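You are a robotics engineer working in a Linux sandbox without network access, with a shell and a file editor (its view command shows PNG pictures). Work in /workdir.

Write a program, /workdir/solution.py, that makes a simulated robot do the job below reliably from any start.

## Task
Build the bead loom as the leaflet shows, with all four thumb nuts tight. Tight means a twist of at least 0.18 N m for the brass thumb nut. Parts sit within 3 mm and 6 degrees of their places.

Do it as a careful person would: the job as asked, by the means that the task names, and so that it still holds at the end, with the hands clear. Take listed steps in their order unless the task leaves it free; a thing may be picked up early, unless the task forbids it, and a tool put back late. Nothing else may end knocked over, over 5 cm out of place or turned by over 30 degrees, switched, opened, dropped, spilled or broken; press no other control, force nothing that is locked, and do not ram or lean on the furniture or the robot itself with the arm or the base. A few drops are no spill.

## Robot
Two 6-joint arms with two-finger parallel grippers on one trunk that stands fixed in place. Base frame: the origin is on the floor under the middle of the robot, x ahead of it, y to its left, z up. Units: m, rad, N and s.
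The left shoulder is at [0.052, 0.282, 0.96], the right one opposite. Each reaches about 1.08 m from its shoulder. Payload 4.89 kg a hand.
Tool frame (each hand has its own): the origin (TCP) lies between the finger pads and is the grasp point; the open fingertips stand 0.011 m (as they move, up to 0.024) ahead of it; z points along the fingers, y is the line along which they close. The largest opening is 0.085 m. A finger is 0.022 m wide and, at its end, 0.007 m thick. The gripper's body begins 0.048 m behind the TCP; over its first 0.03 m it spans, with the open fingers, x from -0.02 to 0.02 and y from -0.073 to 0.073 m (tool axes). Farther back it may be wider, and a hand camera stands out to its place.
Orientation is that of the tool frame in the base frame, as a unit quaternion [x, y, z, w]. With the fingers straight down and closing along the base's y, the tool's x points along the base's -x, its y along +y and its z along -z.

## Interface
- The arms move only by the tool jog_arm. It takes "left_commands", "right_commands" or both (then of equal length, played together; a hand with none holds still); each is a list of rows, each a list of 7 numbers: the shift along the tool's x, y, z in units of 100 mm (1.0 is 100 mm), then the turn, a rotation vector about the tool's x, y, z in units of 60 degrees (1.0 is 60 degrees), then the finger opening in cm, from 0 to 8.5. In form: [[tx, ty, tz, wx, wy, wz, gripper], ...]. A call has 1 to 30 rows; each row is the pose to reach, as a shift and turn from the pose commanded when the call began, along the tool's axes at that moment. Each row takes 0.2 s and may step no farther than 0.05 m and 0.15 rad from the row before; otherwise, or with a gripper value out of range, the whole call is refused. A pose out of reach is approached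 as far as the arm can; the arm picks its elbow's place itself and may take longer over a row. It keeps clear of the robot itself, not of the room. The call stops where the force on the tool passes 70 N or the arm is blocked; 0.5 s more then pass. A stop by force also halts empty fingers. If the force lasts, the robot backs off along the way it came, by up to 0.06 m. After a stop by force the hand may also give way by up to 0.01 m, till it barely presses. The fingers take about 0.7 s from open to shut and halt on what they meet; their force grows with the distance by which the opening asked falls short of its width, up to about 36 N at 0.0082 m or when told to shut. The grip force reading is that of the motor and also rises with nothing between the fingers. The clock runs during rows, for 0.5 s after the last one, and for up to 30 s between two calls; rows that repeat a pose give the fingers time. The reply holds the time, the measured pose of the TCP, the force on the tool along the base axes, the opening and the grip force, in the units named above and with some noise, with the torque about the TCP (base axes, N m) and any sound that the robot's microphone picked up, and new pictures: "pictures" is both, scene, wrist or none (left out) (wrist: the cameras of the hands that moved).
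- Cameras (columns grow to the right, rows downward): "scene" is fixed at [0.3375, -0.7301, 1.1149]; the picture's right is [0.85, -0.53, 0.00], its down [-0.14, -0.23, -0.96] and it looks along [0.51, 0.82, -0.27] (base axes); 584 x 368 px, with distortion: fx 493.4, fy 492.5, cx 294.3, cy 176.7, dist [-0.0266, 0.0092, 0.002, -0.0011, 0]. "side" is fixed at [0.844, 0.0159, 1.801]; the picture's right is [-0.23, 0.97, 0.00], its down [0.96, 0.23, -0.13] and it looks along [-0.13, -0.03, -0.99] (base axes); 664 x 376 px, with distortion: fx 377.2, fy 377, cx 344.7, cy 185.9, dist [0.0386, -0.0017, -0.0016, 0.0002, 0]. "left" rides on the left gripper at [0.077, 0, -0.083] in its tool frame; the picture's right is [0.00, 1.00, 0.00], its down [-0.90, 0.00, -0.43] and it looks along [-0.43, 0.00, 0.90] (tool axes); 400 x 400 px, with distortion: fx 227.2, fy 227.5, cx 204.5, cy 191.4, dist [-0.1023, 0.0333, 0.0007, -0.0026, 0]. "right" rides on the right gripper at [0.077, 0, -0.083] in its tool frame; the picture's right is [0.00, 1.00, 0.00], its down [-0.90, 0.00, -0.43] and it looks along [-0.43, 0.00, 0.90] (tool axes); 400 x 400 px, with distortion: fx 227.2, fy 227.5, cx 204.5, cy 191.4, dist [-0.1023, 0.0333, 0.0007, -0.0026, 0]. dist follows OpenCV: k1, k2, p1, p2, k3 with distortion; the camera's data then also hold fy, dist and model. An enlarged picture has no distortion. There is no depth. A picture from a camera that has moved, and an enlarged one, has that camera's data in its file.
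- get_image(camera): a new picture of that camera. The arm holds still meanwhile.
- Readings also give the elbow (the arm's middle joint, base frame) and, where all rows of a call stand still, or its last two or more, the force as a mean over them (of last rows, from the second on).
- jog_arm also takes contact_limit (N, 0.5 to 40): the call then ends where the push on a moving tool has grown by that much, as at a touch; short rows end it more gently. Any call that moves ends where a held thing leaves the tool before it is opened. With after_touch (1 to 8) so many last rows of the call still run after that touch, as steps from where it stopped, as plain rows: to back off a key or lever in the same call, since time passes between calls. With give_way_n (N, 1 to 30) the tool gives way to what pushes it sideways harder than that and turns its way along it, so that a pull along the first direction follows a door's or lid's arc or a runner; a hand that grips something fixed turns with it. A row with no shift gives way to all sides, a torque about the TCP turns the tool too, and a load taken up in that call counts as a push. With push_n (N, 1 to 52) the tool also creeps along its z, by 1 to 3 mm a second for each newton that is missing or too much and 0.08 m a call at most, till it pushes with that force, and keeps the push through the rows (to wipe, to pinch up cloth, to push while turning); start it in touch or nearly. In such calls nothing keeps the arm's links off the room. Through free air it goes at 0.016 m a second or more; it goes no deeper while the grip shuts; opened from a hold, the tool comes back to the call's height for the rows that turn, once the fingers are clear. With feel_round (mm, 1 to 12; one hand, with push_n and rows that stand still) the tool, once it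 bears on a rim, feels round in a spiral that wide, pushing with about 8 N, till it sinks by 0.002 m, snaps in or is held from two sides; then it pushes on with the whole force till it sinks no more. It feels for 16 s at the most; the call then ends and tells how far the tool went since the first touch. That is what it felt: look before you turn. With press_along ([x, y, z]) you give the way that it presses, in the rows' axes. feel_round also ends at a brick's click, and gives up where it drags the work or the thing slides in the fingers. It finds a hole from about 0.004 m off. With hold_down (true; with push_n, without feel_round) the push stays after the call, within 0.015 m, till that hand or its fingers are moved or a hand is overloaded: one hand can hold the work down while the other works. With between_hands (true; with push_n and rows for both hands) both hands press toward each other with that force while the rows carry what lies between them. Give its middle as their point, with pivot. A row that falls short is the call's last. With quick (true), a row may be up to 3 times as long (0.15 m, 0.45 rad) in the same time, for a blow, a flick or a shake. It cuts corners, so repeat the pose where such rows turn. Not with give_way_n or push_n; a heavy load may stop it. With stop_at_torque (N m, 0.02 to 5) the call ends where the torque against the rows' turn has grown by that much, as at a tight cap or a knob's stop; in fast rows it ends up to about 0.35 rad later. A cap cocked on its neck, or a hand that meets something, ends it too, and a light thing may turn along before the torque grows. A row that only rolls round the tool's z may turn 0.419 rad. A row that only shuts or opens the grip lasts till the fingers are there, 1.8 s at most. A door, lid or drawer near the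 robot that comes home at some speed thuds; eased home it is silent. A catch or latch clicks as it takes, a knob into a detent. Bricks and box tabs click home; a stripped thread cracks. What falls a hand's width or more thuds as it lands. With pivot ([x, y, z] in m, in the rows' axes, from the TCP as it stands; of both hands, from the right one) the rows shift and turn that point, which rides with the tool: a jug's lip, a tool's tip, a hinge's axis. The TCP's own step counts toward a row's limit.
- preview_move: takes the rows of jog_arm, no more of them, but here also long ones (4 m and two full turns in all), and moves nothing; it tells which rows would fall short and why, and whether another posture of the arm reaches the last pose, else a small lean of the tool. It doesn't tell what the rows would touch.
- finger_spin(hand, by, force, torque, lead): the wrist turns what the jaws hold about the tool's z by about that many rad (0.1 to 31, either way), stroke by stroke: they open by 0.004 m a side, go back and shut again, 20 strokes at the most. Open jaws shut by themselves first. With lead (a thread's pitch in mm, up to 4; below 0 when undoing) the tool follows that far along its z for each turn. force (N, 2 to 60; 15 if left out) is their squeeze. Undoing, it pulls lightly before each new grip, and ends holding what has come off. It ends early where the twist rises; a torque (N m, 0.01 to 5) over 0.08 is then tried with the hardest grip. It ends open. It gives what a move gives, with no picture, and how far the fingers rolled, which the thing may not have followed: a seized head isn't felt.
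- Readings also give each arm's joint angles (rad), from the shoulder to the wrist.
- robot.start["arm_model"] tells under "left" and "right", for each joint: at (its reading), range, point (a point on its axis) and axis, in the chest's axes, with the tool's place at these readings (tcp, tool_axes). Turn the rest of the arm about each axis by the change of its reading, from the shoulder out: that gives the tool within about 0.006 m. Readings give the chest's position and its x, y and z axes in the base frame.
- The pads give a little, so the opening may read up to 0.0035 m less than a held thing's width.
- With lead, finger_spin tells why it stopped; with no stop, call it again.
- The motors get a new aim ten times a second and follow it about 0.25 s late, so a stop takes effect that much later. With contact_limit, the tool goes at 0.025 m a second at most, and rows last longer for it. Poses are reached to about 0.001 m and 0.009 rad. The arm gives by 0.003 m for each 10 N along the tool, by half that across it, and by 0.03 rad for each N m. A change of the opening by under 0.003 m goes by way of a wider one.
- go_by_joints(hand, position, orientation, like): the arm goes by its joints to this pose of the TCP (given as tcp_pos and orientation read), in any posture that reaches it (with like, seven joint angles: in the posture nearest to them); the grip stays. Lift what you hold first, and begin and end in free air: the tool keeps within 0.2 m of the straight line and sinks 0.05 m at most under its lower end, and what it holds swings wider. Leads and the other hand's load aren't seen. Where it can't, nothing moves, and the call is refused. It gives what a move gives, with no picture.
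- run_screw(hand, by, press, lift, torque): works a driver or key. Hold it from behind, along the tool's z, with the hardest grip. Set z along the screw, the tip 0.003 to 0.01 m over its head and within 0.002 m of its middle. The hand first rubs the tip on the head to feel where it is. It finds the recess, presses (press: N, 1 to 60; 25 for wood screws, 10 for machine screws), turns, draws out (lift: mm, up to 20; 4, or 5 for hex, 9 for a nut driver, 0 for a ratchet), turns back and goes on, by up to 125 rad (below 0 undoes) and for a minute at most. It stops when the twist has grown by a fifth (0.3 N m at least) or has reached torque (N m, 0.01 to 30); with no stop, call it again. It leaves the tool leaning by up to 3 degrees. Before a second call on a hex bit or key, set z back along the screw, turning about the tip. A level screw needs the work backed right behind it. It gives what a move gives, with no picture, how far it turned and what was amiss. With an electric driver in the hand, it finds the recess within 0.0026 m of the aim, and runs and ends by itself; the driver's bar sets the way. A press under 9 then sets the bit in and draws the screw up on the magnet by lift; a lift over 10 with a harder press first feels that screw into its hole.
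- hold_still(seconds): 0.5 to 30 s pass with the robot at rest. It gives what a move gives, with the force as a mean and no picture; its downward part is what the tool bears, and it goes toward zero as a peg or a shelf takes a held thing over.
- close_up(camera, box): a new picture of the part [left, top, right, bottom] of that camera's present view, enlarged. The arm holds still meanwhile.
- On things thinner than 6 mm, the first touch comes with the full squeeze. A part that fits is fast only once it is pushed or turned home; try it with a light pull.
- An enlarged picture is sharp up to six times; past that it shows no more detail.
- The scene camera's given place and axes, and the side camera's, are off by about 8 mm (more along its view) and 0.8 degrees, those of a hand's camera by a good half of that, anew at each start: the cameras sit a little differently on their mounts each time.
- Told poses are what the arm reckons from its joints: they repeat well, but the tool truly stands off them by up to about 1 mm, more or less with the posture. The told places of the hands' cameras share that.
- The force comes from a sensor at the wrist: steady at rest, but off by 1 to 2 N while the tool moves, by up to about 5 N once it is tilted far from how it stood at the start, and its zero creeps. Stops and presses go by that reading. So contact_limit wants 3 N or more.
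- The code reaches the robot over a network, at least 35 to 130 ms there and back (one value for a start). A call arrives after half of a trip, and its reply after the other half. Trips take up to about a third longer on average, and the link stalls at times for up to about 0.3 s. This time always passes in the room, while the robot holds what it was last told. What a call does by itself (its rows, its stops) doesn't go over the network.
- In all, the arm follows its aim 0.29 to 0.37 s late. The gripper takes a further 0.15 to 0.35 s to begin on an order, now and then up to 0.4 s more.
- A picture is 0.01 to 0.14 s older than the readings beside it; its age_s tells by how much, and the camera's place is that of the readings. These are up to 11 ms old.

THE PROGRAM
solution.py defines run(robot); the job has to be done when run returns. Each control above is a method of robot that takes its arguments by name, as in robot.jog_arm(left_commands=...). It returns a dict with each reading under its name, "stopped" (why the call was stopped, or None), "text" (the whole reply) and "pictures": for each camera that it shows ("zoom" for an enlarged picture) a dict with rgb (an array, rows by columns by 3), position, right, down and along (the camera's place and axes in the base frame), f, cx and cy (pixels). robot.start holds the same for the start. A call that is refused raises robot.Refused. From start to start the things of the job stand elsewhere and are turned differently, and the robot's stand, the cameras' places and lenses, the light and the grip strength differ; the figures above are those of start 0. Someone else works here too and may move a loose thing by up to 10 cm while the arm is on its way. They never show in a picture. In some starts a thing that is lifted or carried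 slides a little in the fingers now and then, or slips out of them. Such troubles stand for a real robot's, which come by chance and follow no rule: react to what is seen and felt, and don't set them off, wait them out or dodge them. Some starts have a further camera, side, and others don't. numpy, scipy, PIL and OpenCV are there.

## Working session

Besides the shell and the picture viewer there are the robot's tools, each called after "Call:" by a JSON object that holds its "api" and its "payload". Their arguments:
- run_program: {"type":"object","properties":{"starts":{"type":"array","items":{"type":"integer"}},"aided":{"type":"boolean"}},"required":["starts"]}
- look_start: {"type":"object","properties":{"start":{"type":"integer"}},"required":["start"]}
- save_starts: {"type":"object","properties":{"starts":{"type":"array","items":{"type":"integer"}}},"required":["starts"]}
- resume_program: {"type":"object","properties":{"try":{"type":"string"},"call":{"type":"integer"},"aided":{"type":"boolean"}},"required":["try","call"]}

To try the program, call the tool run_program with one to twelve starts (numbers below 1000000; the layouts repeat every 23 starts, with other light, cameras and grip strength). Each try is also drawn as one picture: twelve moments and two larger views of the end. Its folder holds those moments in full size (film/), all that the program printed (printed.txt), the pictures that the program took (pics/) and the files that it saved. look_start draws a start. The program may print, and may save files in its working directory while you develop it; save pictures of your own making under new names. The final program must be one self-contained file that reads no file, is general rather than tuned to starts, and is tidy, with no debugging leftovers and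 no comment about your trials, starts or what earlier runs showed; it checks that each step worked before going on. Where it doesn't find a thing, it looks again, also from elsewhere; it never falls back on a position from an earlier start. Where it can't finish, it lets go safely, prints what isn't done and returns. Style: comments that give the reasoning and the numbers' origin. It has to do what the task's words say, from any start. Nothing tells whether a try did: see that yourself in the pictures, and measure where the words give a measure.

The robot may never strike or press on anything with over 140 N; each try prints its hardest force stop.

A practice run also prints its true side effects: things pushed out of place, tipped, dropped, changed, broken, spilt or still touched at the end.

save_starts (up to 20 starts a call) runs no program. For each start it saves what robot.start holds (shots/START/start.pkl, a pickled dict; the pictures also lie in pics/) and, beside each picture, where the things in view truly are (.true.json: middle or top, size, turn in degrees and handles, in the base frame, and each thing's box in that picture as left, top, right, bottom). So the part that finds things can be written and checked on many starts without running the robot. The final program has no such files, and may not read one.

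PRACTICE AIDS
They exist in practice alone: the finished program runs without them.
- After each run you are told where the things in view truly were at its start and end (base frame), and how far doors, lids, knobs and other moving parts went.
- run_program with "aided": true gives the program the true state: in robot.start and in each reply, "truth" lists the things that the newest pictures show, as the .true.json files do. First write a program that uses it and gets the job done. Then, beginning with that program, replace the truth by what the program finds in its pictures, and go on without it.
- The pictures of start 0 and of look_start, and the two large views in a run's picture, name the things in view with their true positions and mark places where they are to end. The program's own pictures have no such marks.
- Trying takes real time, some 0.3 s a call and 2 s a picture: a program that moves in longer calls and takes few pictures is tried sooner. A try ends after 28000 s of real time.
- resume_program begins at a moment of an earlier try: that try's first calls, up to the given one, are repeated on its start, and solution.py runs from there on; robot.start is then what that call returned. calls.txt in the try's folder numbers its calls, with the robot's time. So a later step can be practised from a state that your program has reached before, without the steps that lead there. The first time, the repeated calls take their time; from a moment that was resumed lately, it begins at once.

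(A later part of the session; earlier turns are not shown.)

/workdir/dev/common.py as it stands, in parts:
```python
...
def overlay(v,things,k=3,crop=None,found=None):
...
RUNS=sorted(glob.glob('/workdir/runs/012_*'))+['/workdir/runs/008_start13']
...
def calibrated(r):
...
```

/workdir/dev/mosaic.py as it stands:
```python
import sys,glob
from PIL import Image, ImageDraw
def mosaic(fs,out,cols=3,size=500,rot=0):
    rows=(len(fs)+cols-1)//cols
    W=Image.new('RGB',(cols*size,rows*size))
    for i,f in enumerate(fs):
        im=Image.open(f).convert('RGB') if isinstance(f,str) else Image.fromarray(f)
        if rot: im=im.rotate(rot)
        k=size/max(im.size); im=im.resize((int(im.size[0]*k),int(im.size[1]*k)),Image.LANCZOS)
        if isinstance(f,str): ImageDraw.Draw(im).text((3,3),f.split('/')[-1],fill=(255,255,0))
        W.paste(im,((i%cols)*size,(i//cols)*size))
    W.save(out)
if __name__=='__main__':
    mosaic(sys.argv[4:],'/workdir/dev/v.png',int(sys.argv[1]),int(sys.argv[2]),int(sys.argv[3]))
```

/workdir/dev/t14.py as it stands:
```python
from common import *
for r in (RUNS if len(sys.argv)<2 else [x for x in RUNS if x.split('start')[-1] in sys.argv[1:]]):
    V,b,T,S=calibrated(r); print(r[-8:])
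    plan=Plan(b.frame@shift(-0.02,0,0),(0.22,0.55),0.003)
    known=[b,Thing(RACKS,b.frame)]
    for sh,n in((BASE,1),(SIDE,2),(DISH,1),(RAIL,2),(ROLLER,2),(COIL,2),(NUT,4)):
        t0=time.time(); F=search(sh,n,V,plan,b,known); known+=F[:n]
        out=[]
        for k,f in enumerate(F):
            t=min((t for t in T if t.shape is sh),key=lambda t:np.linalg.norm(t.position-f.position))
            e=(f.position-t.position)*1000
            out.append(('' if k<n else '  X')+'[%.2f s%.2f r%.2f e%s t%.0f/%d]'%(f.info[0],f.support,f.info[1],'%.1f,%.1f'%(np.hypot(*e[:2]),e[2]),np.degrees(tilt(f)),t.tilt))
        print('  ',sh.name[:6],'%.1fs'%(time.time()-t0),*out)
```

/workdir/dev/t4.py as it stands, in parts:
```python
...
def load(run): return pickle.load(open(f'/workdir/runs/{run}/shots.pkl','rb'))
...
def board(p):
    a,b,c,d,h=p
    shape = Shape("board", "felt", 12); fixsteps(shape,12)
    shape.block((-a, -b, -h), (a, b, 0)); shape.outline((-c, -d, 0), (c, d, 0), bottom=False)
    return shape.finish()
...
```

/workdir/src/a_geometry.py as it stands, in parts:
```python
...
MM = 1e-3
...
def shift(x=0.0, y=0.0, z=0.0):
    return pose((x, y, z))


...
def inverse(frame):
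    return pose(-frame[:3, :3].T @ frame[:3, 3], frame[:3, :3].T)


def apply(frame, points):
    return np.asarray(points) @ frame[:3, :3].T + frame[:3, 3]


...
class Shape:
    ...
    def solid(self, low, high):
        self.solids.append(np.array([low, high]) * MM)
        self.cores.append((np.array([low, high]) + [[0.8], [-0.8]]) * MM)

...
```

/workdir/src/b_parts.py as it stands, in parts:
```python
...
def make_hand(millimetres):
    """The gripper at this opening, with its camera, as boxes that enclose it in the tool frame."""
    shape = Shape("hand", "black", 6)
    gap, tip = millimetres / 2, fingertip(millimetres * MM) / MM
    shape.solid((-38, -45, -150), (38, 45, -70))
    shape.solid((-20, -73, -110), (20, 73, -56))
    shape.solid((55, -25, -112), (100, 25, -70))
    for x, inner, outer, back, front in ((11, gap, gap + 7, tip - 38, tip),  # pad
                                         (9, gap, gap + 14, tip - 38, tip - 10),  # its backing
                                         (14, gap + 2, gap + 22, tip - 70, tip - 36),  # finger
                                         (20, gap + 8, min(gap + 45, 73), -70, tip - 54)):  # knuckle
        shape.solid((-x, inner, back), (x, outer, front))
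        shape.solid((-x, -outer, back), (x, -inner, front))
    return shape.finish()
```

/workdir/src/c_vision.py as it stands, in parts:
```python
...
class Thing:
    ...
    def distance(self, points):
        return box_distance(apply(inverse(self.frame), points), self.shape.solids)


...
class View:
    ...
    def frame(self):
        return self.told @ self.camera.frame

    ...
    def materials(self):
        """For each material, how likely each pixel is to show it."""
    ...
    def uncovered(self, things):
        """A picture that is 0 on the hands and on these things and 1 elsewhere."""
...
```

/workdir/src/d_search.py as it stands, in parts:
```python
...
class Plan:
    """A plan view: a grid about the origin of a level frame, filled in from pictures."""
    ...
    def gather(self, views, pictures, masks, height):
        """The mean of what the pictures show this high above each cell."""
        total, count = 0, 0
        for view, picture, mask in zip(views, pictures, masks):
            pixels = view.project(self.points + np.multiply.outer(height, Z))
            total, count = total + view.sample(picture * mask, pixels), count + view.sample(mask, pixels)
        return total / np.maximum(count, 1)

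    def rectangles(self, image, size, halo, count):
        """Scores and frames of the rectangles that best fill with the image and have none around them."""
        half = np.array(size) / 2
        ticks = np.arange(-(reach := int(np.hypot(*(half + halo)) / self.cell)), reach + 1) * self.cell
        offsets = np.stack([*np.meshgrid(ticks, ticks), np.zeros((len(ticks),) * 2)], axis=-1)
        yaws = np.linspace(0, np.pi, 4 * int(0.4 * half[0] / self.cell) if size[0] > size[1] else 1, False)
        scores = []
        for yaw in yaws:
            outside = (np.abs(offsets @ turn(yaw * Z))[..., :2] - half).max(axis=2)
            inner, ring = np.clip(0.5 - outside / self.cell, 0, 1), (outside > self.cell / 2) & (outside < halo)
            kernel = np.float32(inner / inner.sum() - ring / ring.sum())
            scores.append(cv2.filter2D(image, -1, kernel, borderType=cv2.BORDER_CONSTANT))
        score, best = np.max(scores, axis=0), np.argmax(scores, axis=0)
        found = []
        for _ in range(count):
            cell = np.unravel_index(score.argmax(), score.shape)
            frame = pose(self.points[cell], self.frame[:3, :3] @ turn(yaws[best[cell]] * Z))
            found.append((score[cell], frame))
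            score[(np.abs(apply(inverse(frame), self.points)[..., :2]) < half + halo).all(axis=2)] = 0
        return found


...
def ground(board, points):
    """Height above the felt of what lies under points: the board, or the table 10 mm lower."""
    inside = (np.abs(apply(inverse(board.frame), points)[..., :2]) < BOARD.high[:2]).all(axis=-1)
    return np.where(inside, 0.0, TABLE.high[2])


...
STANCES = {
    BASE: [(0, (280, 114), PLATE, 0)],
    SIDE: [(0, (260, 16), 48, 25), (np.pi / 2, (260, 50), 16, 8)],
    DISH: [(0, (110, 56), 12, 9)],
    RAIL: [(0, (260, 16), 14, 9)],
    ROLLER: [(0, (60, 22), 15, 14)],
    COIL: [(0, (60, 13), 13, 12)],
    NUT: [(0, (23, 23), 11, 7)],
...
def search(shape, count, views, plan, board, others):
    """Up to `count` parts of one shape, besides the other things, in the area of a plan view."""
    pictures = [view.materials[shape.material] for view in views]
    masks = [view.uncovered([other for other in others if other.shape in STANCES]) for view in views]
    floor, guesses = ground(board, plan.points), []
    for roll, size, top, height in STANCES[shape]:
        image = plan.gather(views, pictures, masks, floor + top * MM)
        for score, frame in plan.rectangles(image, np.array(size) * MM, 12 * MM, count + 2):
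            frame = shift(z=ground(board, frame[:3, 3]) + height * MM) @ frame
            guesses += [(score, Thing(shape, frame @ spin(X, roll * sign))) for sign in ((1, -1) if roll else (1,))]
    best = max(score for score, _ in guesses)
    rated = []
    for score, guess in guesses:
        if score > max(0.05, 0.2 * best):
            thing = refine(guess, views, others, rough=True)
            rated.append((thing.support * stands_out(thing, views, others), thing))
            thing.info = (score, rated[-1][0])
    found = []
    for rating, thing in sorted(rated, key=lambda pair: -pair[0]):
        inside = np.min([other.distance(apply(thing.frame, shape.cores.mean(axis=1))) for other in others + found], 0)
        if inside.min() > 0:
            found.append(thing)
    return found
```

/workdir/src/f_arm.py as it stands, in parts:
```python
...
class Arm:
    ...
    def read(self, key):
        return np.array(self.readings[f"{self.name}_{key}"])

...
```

```bash
cd /workdir; python3 - <<'E'
p='src/b_parts.py'; s=open(p).read()
s=s.replace('''    shape.solid((55, -25, -112), (100, 25, -70))
''','''    shape.solids.append(np.array([(55, -25, -112), (100, 25, -70)]) * MM)  # the camera hides nothing from itself
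''')
open(p,'w').write(s)
E
cd dev; python3 t14.py
```

```text
2_start1
   base 1.1s [0.79 s0.66 r0.24 e0.6,-1.5 t0/0]   X[0.31 s0.26 r0.06 e152.1,-1.3 t0/0]   X[0.26 s0.10 r0.02 e397.1,-11.2 t0/0]
   side 2.1s [0.44 s0.88 r0.74 e0.7,-0.6 t0/0] [0.69 s0.88 r0.71 e1.1,-1.1 t0/0]   X[0.25 s0.16 r0.02 e151.7,-25.0 t100/0]
   dish 0.5s [0.16 s0.15 r0.03 e50.5,-1.2 t0/0]
   rail 0.8s [0.74 s0.93 r0.58 e1.2,-0.4 t0/0] [0.69 s0.91 r0.53 e1.3,-0.3 t2/0]   X[0.38 s0.28 r0.03 e210.7,-4.2 t0/0]   X[0.37 s0.28 r0.03 e160.8,-4.1 t0/0]
   roller 0.3s [0.57 s0.35 r0.20 e846.2,-12.8 t3/0] [0.37 s0.27 r0.14 e709.6,-13.0 t3/0]   X[0.35 s0.08 r0.02 e416.2,-13.2 t0/0]
   coil b 0.5s [0.63 s0.65 r0.24 e7.2,-5.2 t0/0] [0.66 s0.39 r0.24 e292.3,-18.5 t4/0]   X[0.85 s0.39 r0.20 e216.6,-15.2 t0/0]
   nut 2.2s [0.83 s0.82 r0.79 e0.7,-0.1 t10/0] [0.69 s0.91 r0.72 e1.6,-1.7 t7/0] [0.83 s0.82 r0.69 e1.5,-1.3 t6/0] [0.64 s0.87 r0.56 e1.2,-1.3 t3/0]
_start11
   base 1.0s [0.82 s0.75 r0.33 e1.1,-0.4 t0/0]   X[0.30 s0.26 r0.07 e152.5,-0.4 t1/0]   X[0.28 s0.03 r0.00 e486.0,-10.7 t0/0]
   side 2.0s [0.68 s0.93 r0.75 e0.8,-0.8 t0/0] [0.50 s0.89 r0.68 e0.7,-0.5 t0/0]   X[0.26 s0.09 r0.01 e205.0,-27.7 t90/0]
   dish 0.5s [0.16 s0.11 r0.03 e52.9,-0.7 t0/0]
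   rail 0.7s [0.78 s0.87 r0.58 e1.3,-0.9 t0/0] [0.70 s0.83 r0.51 e1.6,-0.9 t3/0]   X[0.52 s0.44 r0.14 e499.4,-3.6 t0/0]   X[0.47 s0.01 r0.00 e296.3,-13.7 t0/0]
   roller 0.3s [0.64 s0.50 r0.24 e9.2,-2.7 t0/0] [0.56 s0.05 r0.02 e849.8,-12.7 t0/0]   X[0.41 s0.05 r0.02 e784.6,-12.7 t0/0]
   coil b 0.4s [0.66 s0.43 r0.22 e8.4,-4.8 t0/0] [0.53 s0.10 r0.04 e448.7,-14.7 t0/0]   X[0.60 s0.02 r0.01 e846.4,-14.7 t0/0]
   nut 2.6s [0.85 s0.88 r0.84 e1.5,-2.1 t20/23] [0.78 s0.80 r0.76 e1.2,-1.6 t3/0] [0.73 s0.89 r0.64 e0.7,-1.7 t6/0] [0.76 s0.64 r0.49 e1.3,-6.6 t6/51]   X[0.19 s0.15 r0.03 e261.2,-0.3 t61/23]   X[0.18 s0.00 r0.00 e190.0,-2.7 t0/23]
_start17
   base 1.1s [0.94 s0.76 r0.38 e1.5,-0.5 t0/0]   X[0.35 s0.25 r0.07 e153.1,-0.5 t0/0]   X[0.33 s0.08 r0.02 e480.6,-11.3 t1/0]
   side 2.3s [0.68 s0.90 r0.73 e1.0,-0.8 t0/0] [0.58 s0.79 r0.62 e1.3,-0.5 t0/0]   X[0.20 s0.16 r0.04 e138.4,-17.7 t90/0]   X[0.18 s0.10 r0.01 e235.6,-33.7 t91/0]
   dish 0.3s [0.68 s0.51 r0.33 e8.2,-8.1 t7/11]   X[0.17 s0.16 r0.04 e37.3,-6.6 t0/11]
   rail 0.7s [0.84 s0.89 r0.63 e1.9,-0.0 t3/0] [0.82 s0.89 r0.62 e1.7,-0.1 t1/0]   X[0.62 s0.41 r0.19 e498.6,-2.6 t18/0]   X[0.49 s0.04 r0.02 e294.6,-13.6 t0/0]
   roller 0.3s [0.52 s0.03 r0.01 e847.8,-12.6 t0/0] [0.38 s0.02 r0.01 e722.5,-12.6 t0/0]
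   coil b 0.4s [0.71 s0.42 r0.19 e8.7,-4.7 t0/0] [0.56 s0.20 r0.08 e534.7,-14.5 t4/0]   X[0.55 s0.00 r0.00 e843.0,-14.6 t0/0]
   nut 2.4s [0.85 s0.89 r0.82 e1.1,-1.8 t3/0] [0.82 s0.88 r0.75 e1.3,-1.4 t6/0] [0.84 s0.83 r0.68 e2.7,-1.4 t4/0] [0.81 s0.60 r0.51 e0.7,-5.6 t53/54]
2_start2
   base 1.2s [0.86 s0.81 r0.34 e0.5,-0.4 t0/0]   X[0.31 s0.29 r0.08 e153.7,-1.0 t0/0]   X[0.26 s0.28 r0.07 e152.3,-0.9 t0/0]
   side 1.8s [0.40 s0.95 r0.79 e1.1,-0.7 t0/0] [0.61 s0.92 r0.75 e0.6,-0.7 t0/0]   X[0.22 s0.25 r0.03 e207.1,-9.0 t8/0]
   dish 0.5s [0.71 s0.93 r0.90 e0.3,-1.8 t1/0]   X[0.16 s0.23 r0.07 e72.7,-1.0 t0/0]
   rail 0.7s [0.75 s0.96 r0.60 e0.9,-0.4 t1/0] [0.76 s0.84 r0.54 e0.9,-0.7 t0/0]   X[0.44 s0.48 r0.13 e501.4,-4.1 t0/0]   X[0.40 s0.10 r0.04 e253.6,-14.0 t0/0]
   roller 0.3s [0.47 s0.55 r0.16 e15.9,-0.6 t2/0] [0.55 s0.14 r0.06 e853.8,-13.0 t0/0]   X[0.44 s0.09 r0.03 e788.5,-13.0 t0/0]
   coil b 0.4s [0.54 s0.33 r0.19 e566.3,-17.2 t1/0] [0.58 s0.00 r0.00 e848.5,-15.0 t0/0]
   nut 1.7s [0.82 s0.94 r0.93 e0.4,-2.1 t5/0] [0.80 s0.87 r0.85 e0.6,-0.9 t6/0] [0.82 s0.84 r0.81 e0.9,-1.0 t0/0] [0.75 s0.90 r0.69 e0.2,-1.3 t2/0]
2_start5
   base 1.1s [0.93 s0.80 r0.36 e0.6,1.3 t0/0]   X[0.34 s0.31 r0.09 e153.6,-1.3 t0/0]   X[0.31 s0.14 r0.04 e386.8,-11.3 t0/0]
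   side 1.7s [0.72 s0.93 r0.84 e0.4,0.4 t1/0] [0.79 s0.90 r0.77 e0.6,-0.7 t90/90]
   dish 0.4s
   rail 0.7s [0.81 s0.94 r0.66 e1.2,1.0 t0/0] [0.85 s0.89 r0.64 e0.9,0.0 t4/0]   X[0.57 s0.50 r0.19 e501.5,-4.3 t0/0]   X[0.50 s0.01 r0.00 e294.2,-14.3 t0/0]
   roller 0.4s [0.49 s0.26 r0.11 e416.4,-5.5 t0/0] [0.54 s0.06 r0.03 e845.4,-13.3 t0/0]
   coil b 0.5s [0.71 s0.35 r0.22 e352.4,-15.3 t5/0] [0.80 s0.36 r0.20 e495.6,-19.5 t3/0]
   nut 2.2s [0.82 s0.88 r0.79 e1.0,-2.0 t2/0] [0.82 s0.84 r0.76 e1.1,0.7 t24/22] [0.73 s0.84 r0.59 e0.9,0.4 t2/0] [0.74 s0.83 r0.55 e0.5,0.3 t3/0]
2_start7
   base 1.1s [0.94 s0.82 r0.41 e1.6,-0.7 t0/0]   X[0.35 s0.26 r0.07 e153.5,0.0 t0/0]   X[0.30 s0.02 r0.00 e481.9,-10.2 t0/0]
   side 2.2s [0.63 s0.89 r0.72 e1.0,-1.1 t1/0] [0.57 s0.87 r0.69 e0.8,-0.9 t0/0]
   dish 0.5s [0.15 s0.30 r0.10 e67.0,-0.2 t0/0]
   rail 0.7s [0.84 s0.95 r0.67 e2.0,-0.4 t0/0] [0.84 s0.89 r0.61 e2.4,-0.0 t4/0]   X[0.59 s0.45 r0.18 e499.1,-4.6 t18/0]   X[0.50 s0.04 r0.02 e296.0,-11.8 t2/0]
   roller 0.4s [0.79 s0.61 r0.42 e5.4,-1.1 t2/0] [0.54 s0.07 r0.03 e847.9,-13.3 t4/0]
   coil b 0.3s [0.69 s0.44 r0.20 e9.0,-4.2 t0/0] [0.56 s0.08 r0.03 e259.0,-14.2 t0/0]   X[0.55 s0.00 r0.00 e842.7,-14.2 t0/0]
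   nut 2.4s [0.84 s0.95 r0.94 e1.3,-2.8 t1/0] [0.79 s0.89 r0.88 e1.1,-1.6 t4/0] [0.81 s0.70 r0.57 e1.1,-5.0 t60/56] [0.73 s0.59 r0.43 e3.0,-4.5 t60/63]
2_start9
   base 1.1s [0.93 s0.79 r0.32 e0.8,0.0 t0/0]   X[0.33 s0.30 r0.09 e154.1,-1.1 t0/0]   X[0.28 s0.04 r0.01 e479.8,-10.9 t0/0]
   side 1.8s [0.66 s0.94 r0.82 e0.5,-0.5 t0/0] [0.62 s0.79 r0.66 e0.1,-0.4 t90/90]   X[0.29 s0.13 r0.02 e153.4,-0.5 t90/90]
   dish 0.5s [0.70 s0.84 r0.79 e0.9,-1.2 t2/0]   X[0.15 s0.29 r0.07 e44.5,-2.2 t4/0]
   rail 0.7s [0.84 s0.94 r0.63 e0.6,0.0 t4/0] [0.80 s0.95 r0.62 e0.4,0.3 t1/0]   X[0.57 s0.44 r0.15 e500.7,-4.0 t0/0]   X[0.55 s0.61 r0.13 e544.9,-3.2 t18/0]
   roller 0.4s [0.45 s0.49 r0.12 e77.4,-1.1 t0/0] [0.54 s0.05 r0.03 e846.5,-12.9 t0/0]
   coil b 0.5s [0.57 s0.33 r0.24 e292.2,-15.0 t0/0] [0.67 s0.51 r0.20 e7.8,-8.0 t0/0]   X[0.64 s0.32 r0.16 e463.4,-14.2 t4/0]
   nut 1.0s [0.82 s0.90 r0.83 e0.3,-0.9 t0/0] [0.85 s0.91 r0.70 e0.5,-1.0 t3/0] [0.84 s0.86 r0.70 e0.4,-0.9 t0/0] [0.79 s0.73 r0.62 e0.9,-2.0 t48/47]
_start13
   base 1.1s [0.92 s0.78 r0.32 e1.9,0.4 t0/0]   X[0.33 s0.25 r0.08 e155.4,0.3 t0/0]   X[0.29 s0.03 r0.01 e481.1,-9.8 t0/0]
   side 1.9s [0.58 s0.63 r0.50 e3.3,-0.3 t0/0] [0.62 s0.58 r0.29 e41.0,1.8 t90/90]   X[0.28 s0.43 r0.04 e480.4,-5.1 t6/0]
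   dish 0.5s [0.67 s0.85 r0.77 e1.5,-0.9 t0/0]   X[0.21 s0.34 r0.11 e64.9,0.2 t0/0]   X[0.15 s0.27 r0.08 e73.4,0.2 t0/0]
   rail 0.7s [0.83 s0.93 r0.63 e1.3,1.0 t1/0] [0.77 s0.92 r0.57 e1.2,1.1 t1/0]   X[0.49 s0.43 r0.14 e497.9,-3.1 t18/0]   X[0.49 s0.02 r0.01 e292.6,-12.8 t0/0]
   roller 0.4s [0.71 s0.55 r0.26 e12.7,0.3 t1/0] [0.54 s0.05 r0.02 e845.8,-11.8 t0/0]
   coil b 0.4s [0.66 s0.41 r0.16 e8.6,-3.8 t0/0] [0.55 s0.31 r0.14 e476.6,-9.8 t1/0]   X[0.56 s0.00 r0.00 e844.5,-13.8 t0/0]
   nut 2.3s [0.83 s0.84 r0.80 e0.5,-0.6 t10/0] [0.81 s0.81 r0.70 e2.6,-1.5 t2/0] [0.78 s0.86 r0.69 e1.6,-0.6 t4/0] [0.68 s0.83 r0.56 e1.2,-0.5 t3/0]
```

```bash
cd /workdir/dev; cat > t15.py <<'E'
from common import *
rows=[]
for r in [x for x in RUNS if x.split('start')[-1] in sys.argv[1:]]:
    V,b,T,S=calibrated(r)
    plan=Plan(b.frame@shift(-0.02,0,0),(0.22,0.55),0.002)
    ims=[]
    masks=[v.uncovered([]) for v in V]
    for m in('wood','steel','table','dark'):
        ims.append(plan.gather(V,[v.materials[m] for v in V],masks,ground(b,plan.points)+0.014))
    rows.append(np.hstack(ims))
cv2.imwrite('v.png',np.uint8(255*np.vstack([np.hstack(rows[:2]),np.hstack(rows[2:])])))
E
python3 t15.py 1 11 5 9
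```

```text
(no output)
```

View /workdir/dev/v.png

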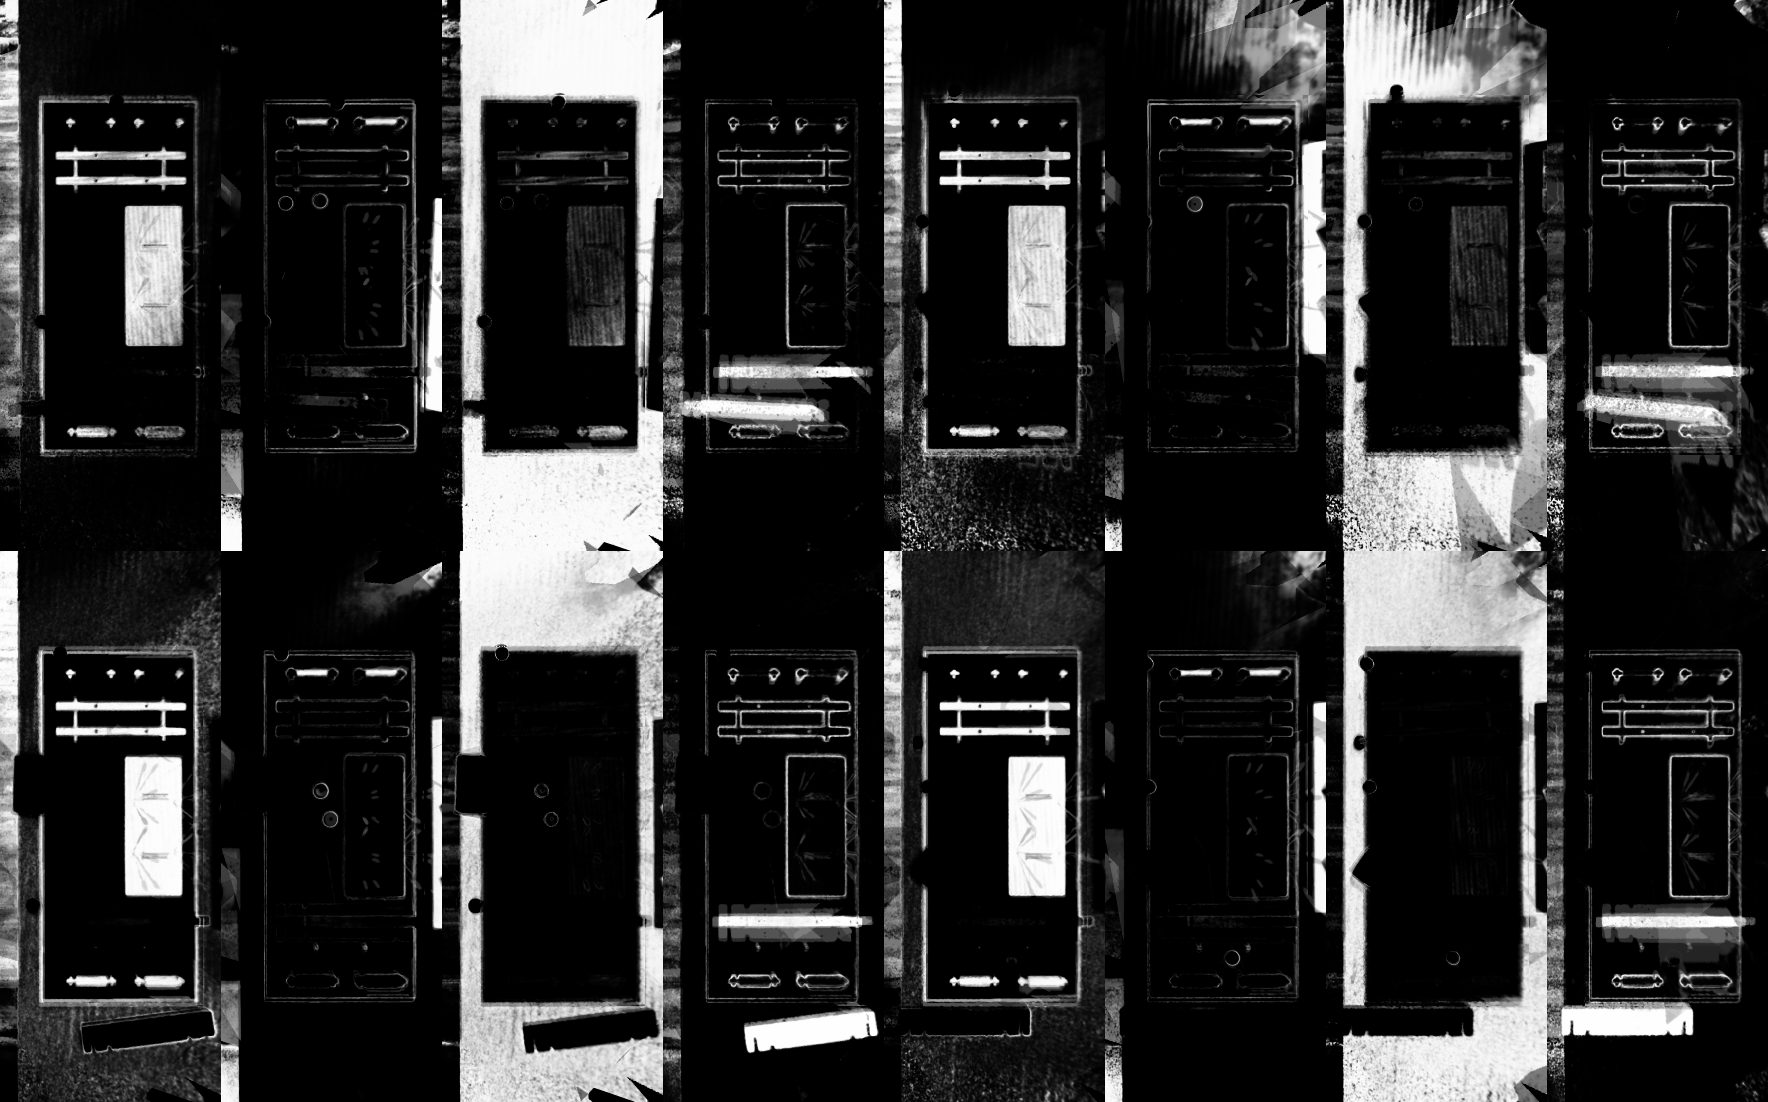

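```bash
cd /workdir; python3 - <<'E'
p='src/d_search.py'; s=open(p).read()
s=s.replace("def rectangles(self, image, size, halo, count):","def rectangles(self, image, size, halo, count, allowed=1):")
s=s.replace("borderType=cv2.BORDER_CONSTANT","borderType=cv2.BORDER_REPLICATE")
s=s.replace("score, best = np.max(scores, axis=0), np.argmax(scores, axis=0)","score, best = np.max(scores, axis=0) * allowed, np.argmax(scores, axis=0)")
s=s.replace("""    floor, guesses = ground(board, plan.points), []
""","""    floor, guesses = ground(board, plan.points), []
    # The table ends 45 mm before the board, and the leaflet stands 20 mm behind it.
    x, y, _ = apply(inverse(board.frame), plan.points).transpose(2, 0, 1)
    allowed = (x > -0.215) & ((x < 0.175) | (np.abs(y) > 0.3))
""")
s=s.replace("12 * MM, count + 2):","12 * MM, count + 2, allowed):")
s=s.replace("ROLLER: [(0, (60, 22), 15, 14)],","ROLLER: [(0, (92, 17), 17, 14)],").replace("COIL: [(0, (60, 13), 13, 12)],","COIL: [(0, (60, 13), 16, 13)],")
s=s.replace("""        inside = np.min([other.distance(apply(thing.frame, shape.cores.mean(axis=1))) for other in others + found], 0)
        if inside.min() > 0:
""","""        core = apply(thing.frame, shape.cores.mean(axis=1))
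        if all(other.distance(core).min() > -MM for other in others + found if other.shape in STANCES):
""")
open(p,'w').write(s)
E
cd dev; cat >> t14.py <<'E'
    if len(sys.argv)>1: mosaic([overlay(v,known[2:]) for v in V],'v.png',4,490)
E
python3 t14.py 9 17
```

```text
_start17
   base 1.2s [0.94 s0.76 r0.38 e1.5,-0.5 t0/0]   X[0.35 s0.25 r0.07 e153.1,-0.5 t0/0]   X[0.33 s0.24 r0.06 e120.3,-0.7 t0/0]
   side 2.2s [0.68 s0.90 r0.73 e1.0,-0.8 t0/0] [0.58 s0.79 r0.62 e1.3,-0.5 t0/0]   X[0.20 s0.16 r0.04 e138.4,-17.7 t90/0]   X[0.17 s0.24 r0.03 e251.4,-27.6 t90/0]
   dish 0.3s [0.68 s0.51 r0.33 e8.2,-8.1 t7/11]   X[0.16 s0.18 r0.04 e47.7,-6.6 t0/11]   X[0.17 s0.16 r0.04 e37.3,-6.6 t0/11]
   rail 0.8s [0.84 s0.89 r0.63 e1.9,-0.0 t3/0] [0.82 s0.89 r0.62 e1.7,-0.1 t1/0]   X[0.62 s0.41 r0.19 e498.6,-2.6 t18/0]   X[0.42 s0.24 r0.05 e218.5,0.2 t14/0]
   roller 0.4s [0.82 s0.80 r0.51 e0.7,-0.8 t1/0] [0.84 s0.70 r0.45 e1.1,-0.8 t0/0]   X[0.39 s0.19 r0.10 e873.7,-13.1 t0/0]   X[0.38 s0.24 r0.10 e102.0,-15.4 t1/0]
   coil b 0.3s [0.72 s0.60 r0.22 e4.4,-7.3 t2/0] [0.81 s0.46 r0.19 e3.9,-4.4 t0/0]   X[0.44 s0.26 r0.17 e812.2,-12.4 t1/0]
   nut 2.4s [0.85 s0.89 r0.82 e1.1,-1.8 t3/0] [0.82 s0.88 r0.75 e1.3,-1.4 t6/0] [0.84 s0.83 r0.68 e2.7,-1.4 t4/0] [0.81 s0.60 r0.51 e0.7,-5.6 t53/54]
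2_start9
   base 1.2s [0.93 s0.79 r0.32 e0.8,0.0 t0/0]   X[0.33 s0.30 r0.09 e154.1,-1.1 t0/0]   X[0.29 s0.31 r0.08 e116.3,-0.9 t0/0]
   side 1.9s [0.66 s0.94 r0.82 e0.5,-0.5 t0/0] [0.62 s0.79 r0.66 e0.1,-0.4 t90/90]
   dish 0.5s [0.70 s0.84 r0.79 e0.9,-1.2 t2/0]   X[0.15 s0.29 r0.07 e44.5,-2.2 t4/0]   X[0.17 s0.20 r0.04 e65.3,-10.9 t0/0]
   rail 0.8s [0.84 s0.94 r0.63 e0.6,0.0 t4/0] [0.80 s0.95 r0.62 e0.4,0.3 t1/0]   X[0.57 s0.44 r0.15 e500.7,-4.0 t0/0]   X[0.55 s0.61 r0.13 e544.9,-3.2 t18/0]
   roller 0.5s [0.79 s0.79 r0.46 e0.5,-0.7 t0/0] [0.80 s0.72 r0.43 e0.7,-0.8 t0/0]   X[0.52 s0.53 r0.13 e74.1,-2.3 t0/0]   X[0.50 s0.51 r0.10 e71.6,1.3 t0/0]
   coil b 0.3s [0.67 s0.68 r0.25 e1.4,-3.4 t2/0] [0.73 s0.68 r0.24 e1.1,-2.7 t1/0]   X[0.40 s0.23 r0.14 e849.7,-13.9 t0/0]
   nut 1.0s [0.82 s0.90 r0.83 e0.3,-0.9 t0/0] [0.85 s0.91 r0.70 e0.5,-1.0 t3/0] [0.84 s0.86 r0.70 e0.4,-0.9 t0/0] [0.79 s0.73 r0.62 e0.9,-2.0 t48/47]
```

```bash
cd /workdir/dev; cat > t16.py <<'E'
from common import *
ims=[]
S=pickle.load(open('/workdir/runs/009_start18/shots.pkl','rb'))
print([(i,s['tag']) for i,s in enumerate(S)])
mosaic([s['pic']['rgb'] for s in S if s['tag'].split()[0] in('coil','roller','dish','side') and s['tag'].split()[-1] in('hover','held','over')][:20],'v.png',5,400)
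E
python3 t16.py
```

```text
[(0, 'base hover'), (1, 'base low'), (2, 'dish hover'), (3, 'dish low'), (4, 'dish held'), (5, 'dish over'), (6, 'dish seated'), (7, 'dish after'), (8, 'side hover'), (9, 'side low'), (10, 'side held'), (11, 'side over'), (12, 'side seated'), (13, 'side after'), (14, 'side hover'), (15, 'side low'), (16, 'side held'), (17, 'side over'), (18, 'side seated'), (19, 'side after'), (20, 'roller hover'), (21, 'roller low'), (22, 'roller held'), (23, 'roller over'), (24, 'roller seated'), (25, 'roller after'), (26, 'roller hover'), (27, 'roller low'), (28, 'roller held'), (29, 'roller over'), (30, 'roller seated'), (31, 'roller after'), (32, 'coil bar hover'), (33, 'coil bar low'), (34, 'coil bar held'), (35, 'coil bar over'), (36, 'coil bar seated'), (37, 'coil bar after'), (38, 'coil bar hover'), (39, 'coil bar low'), (40, 'coil bar held'), (41, 'coil bar over'), (42, 'coil bar seated'), (43, 'coil bar after'), (44, 'rail hover'), (45, 'rail low'), (46, 'rail held'), (47, 'rail over'), (48, 'rail seated'), (49, 'rail after')]
```

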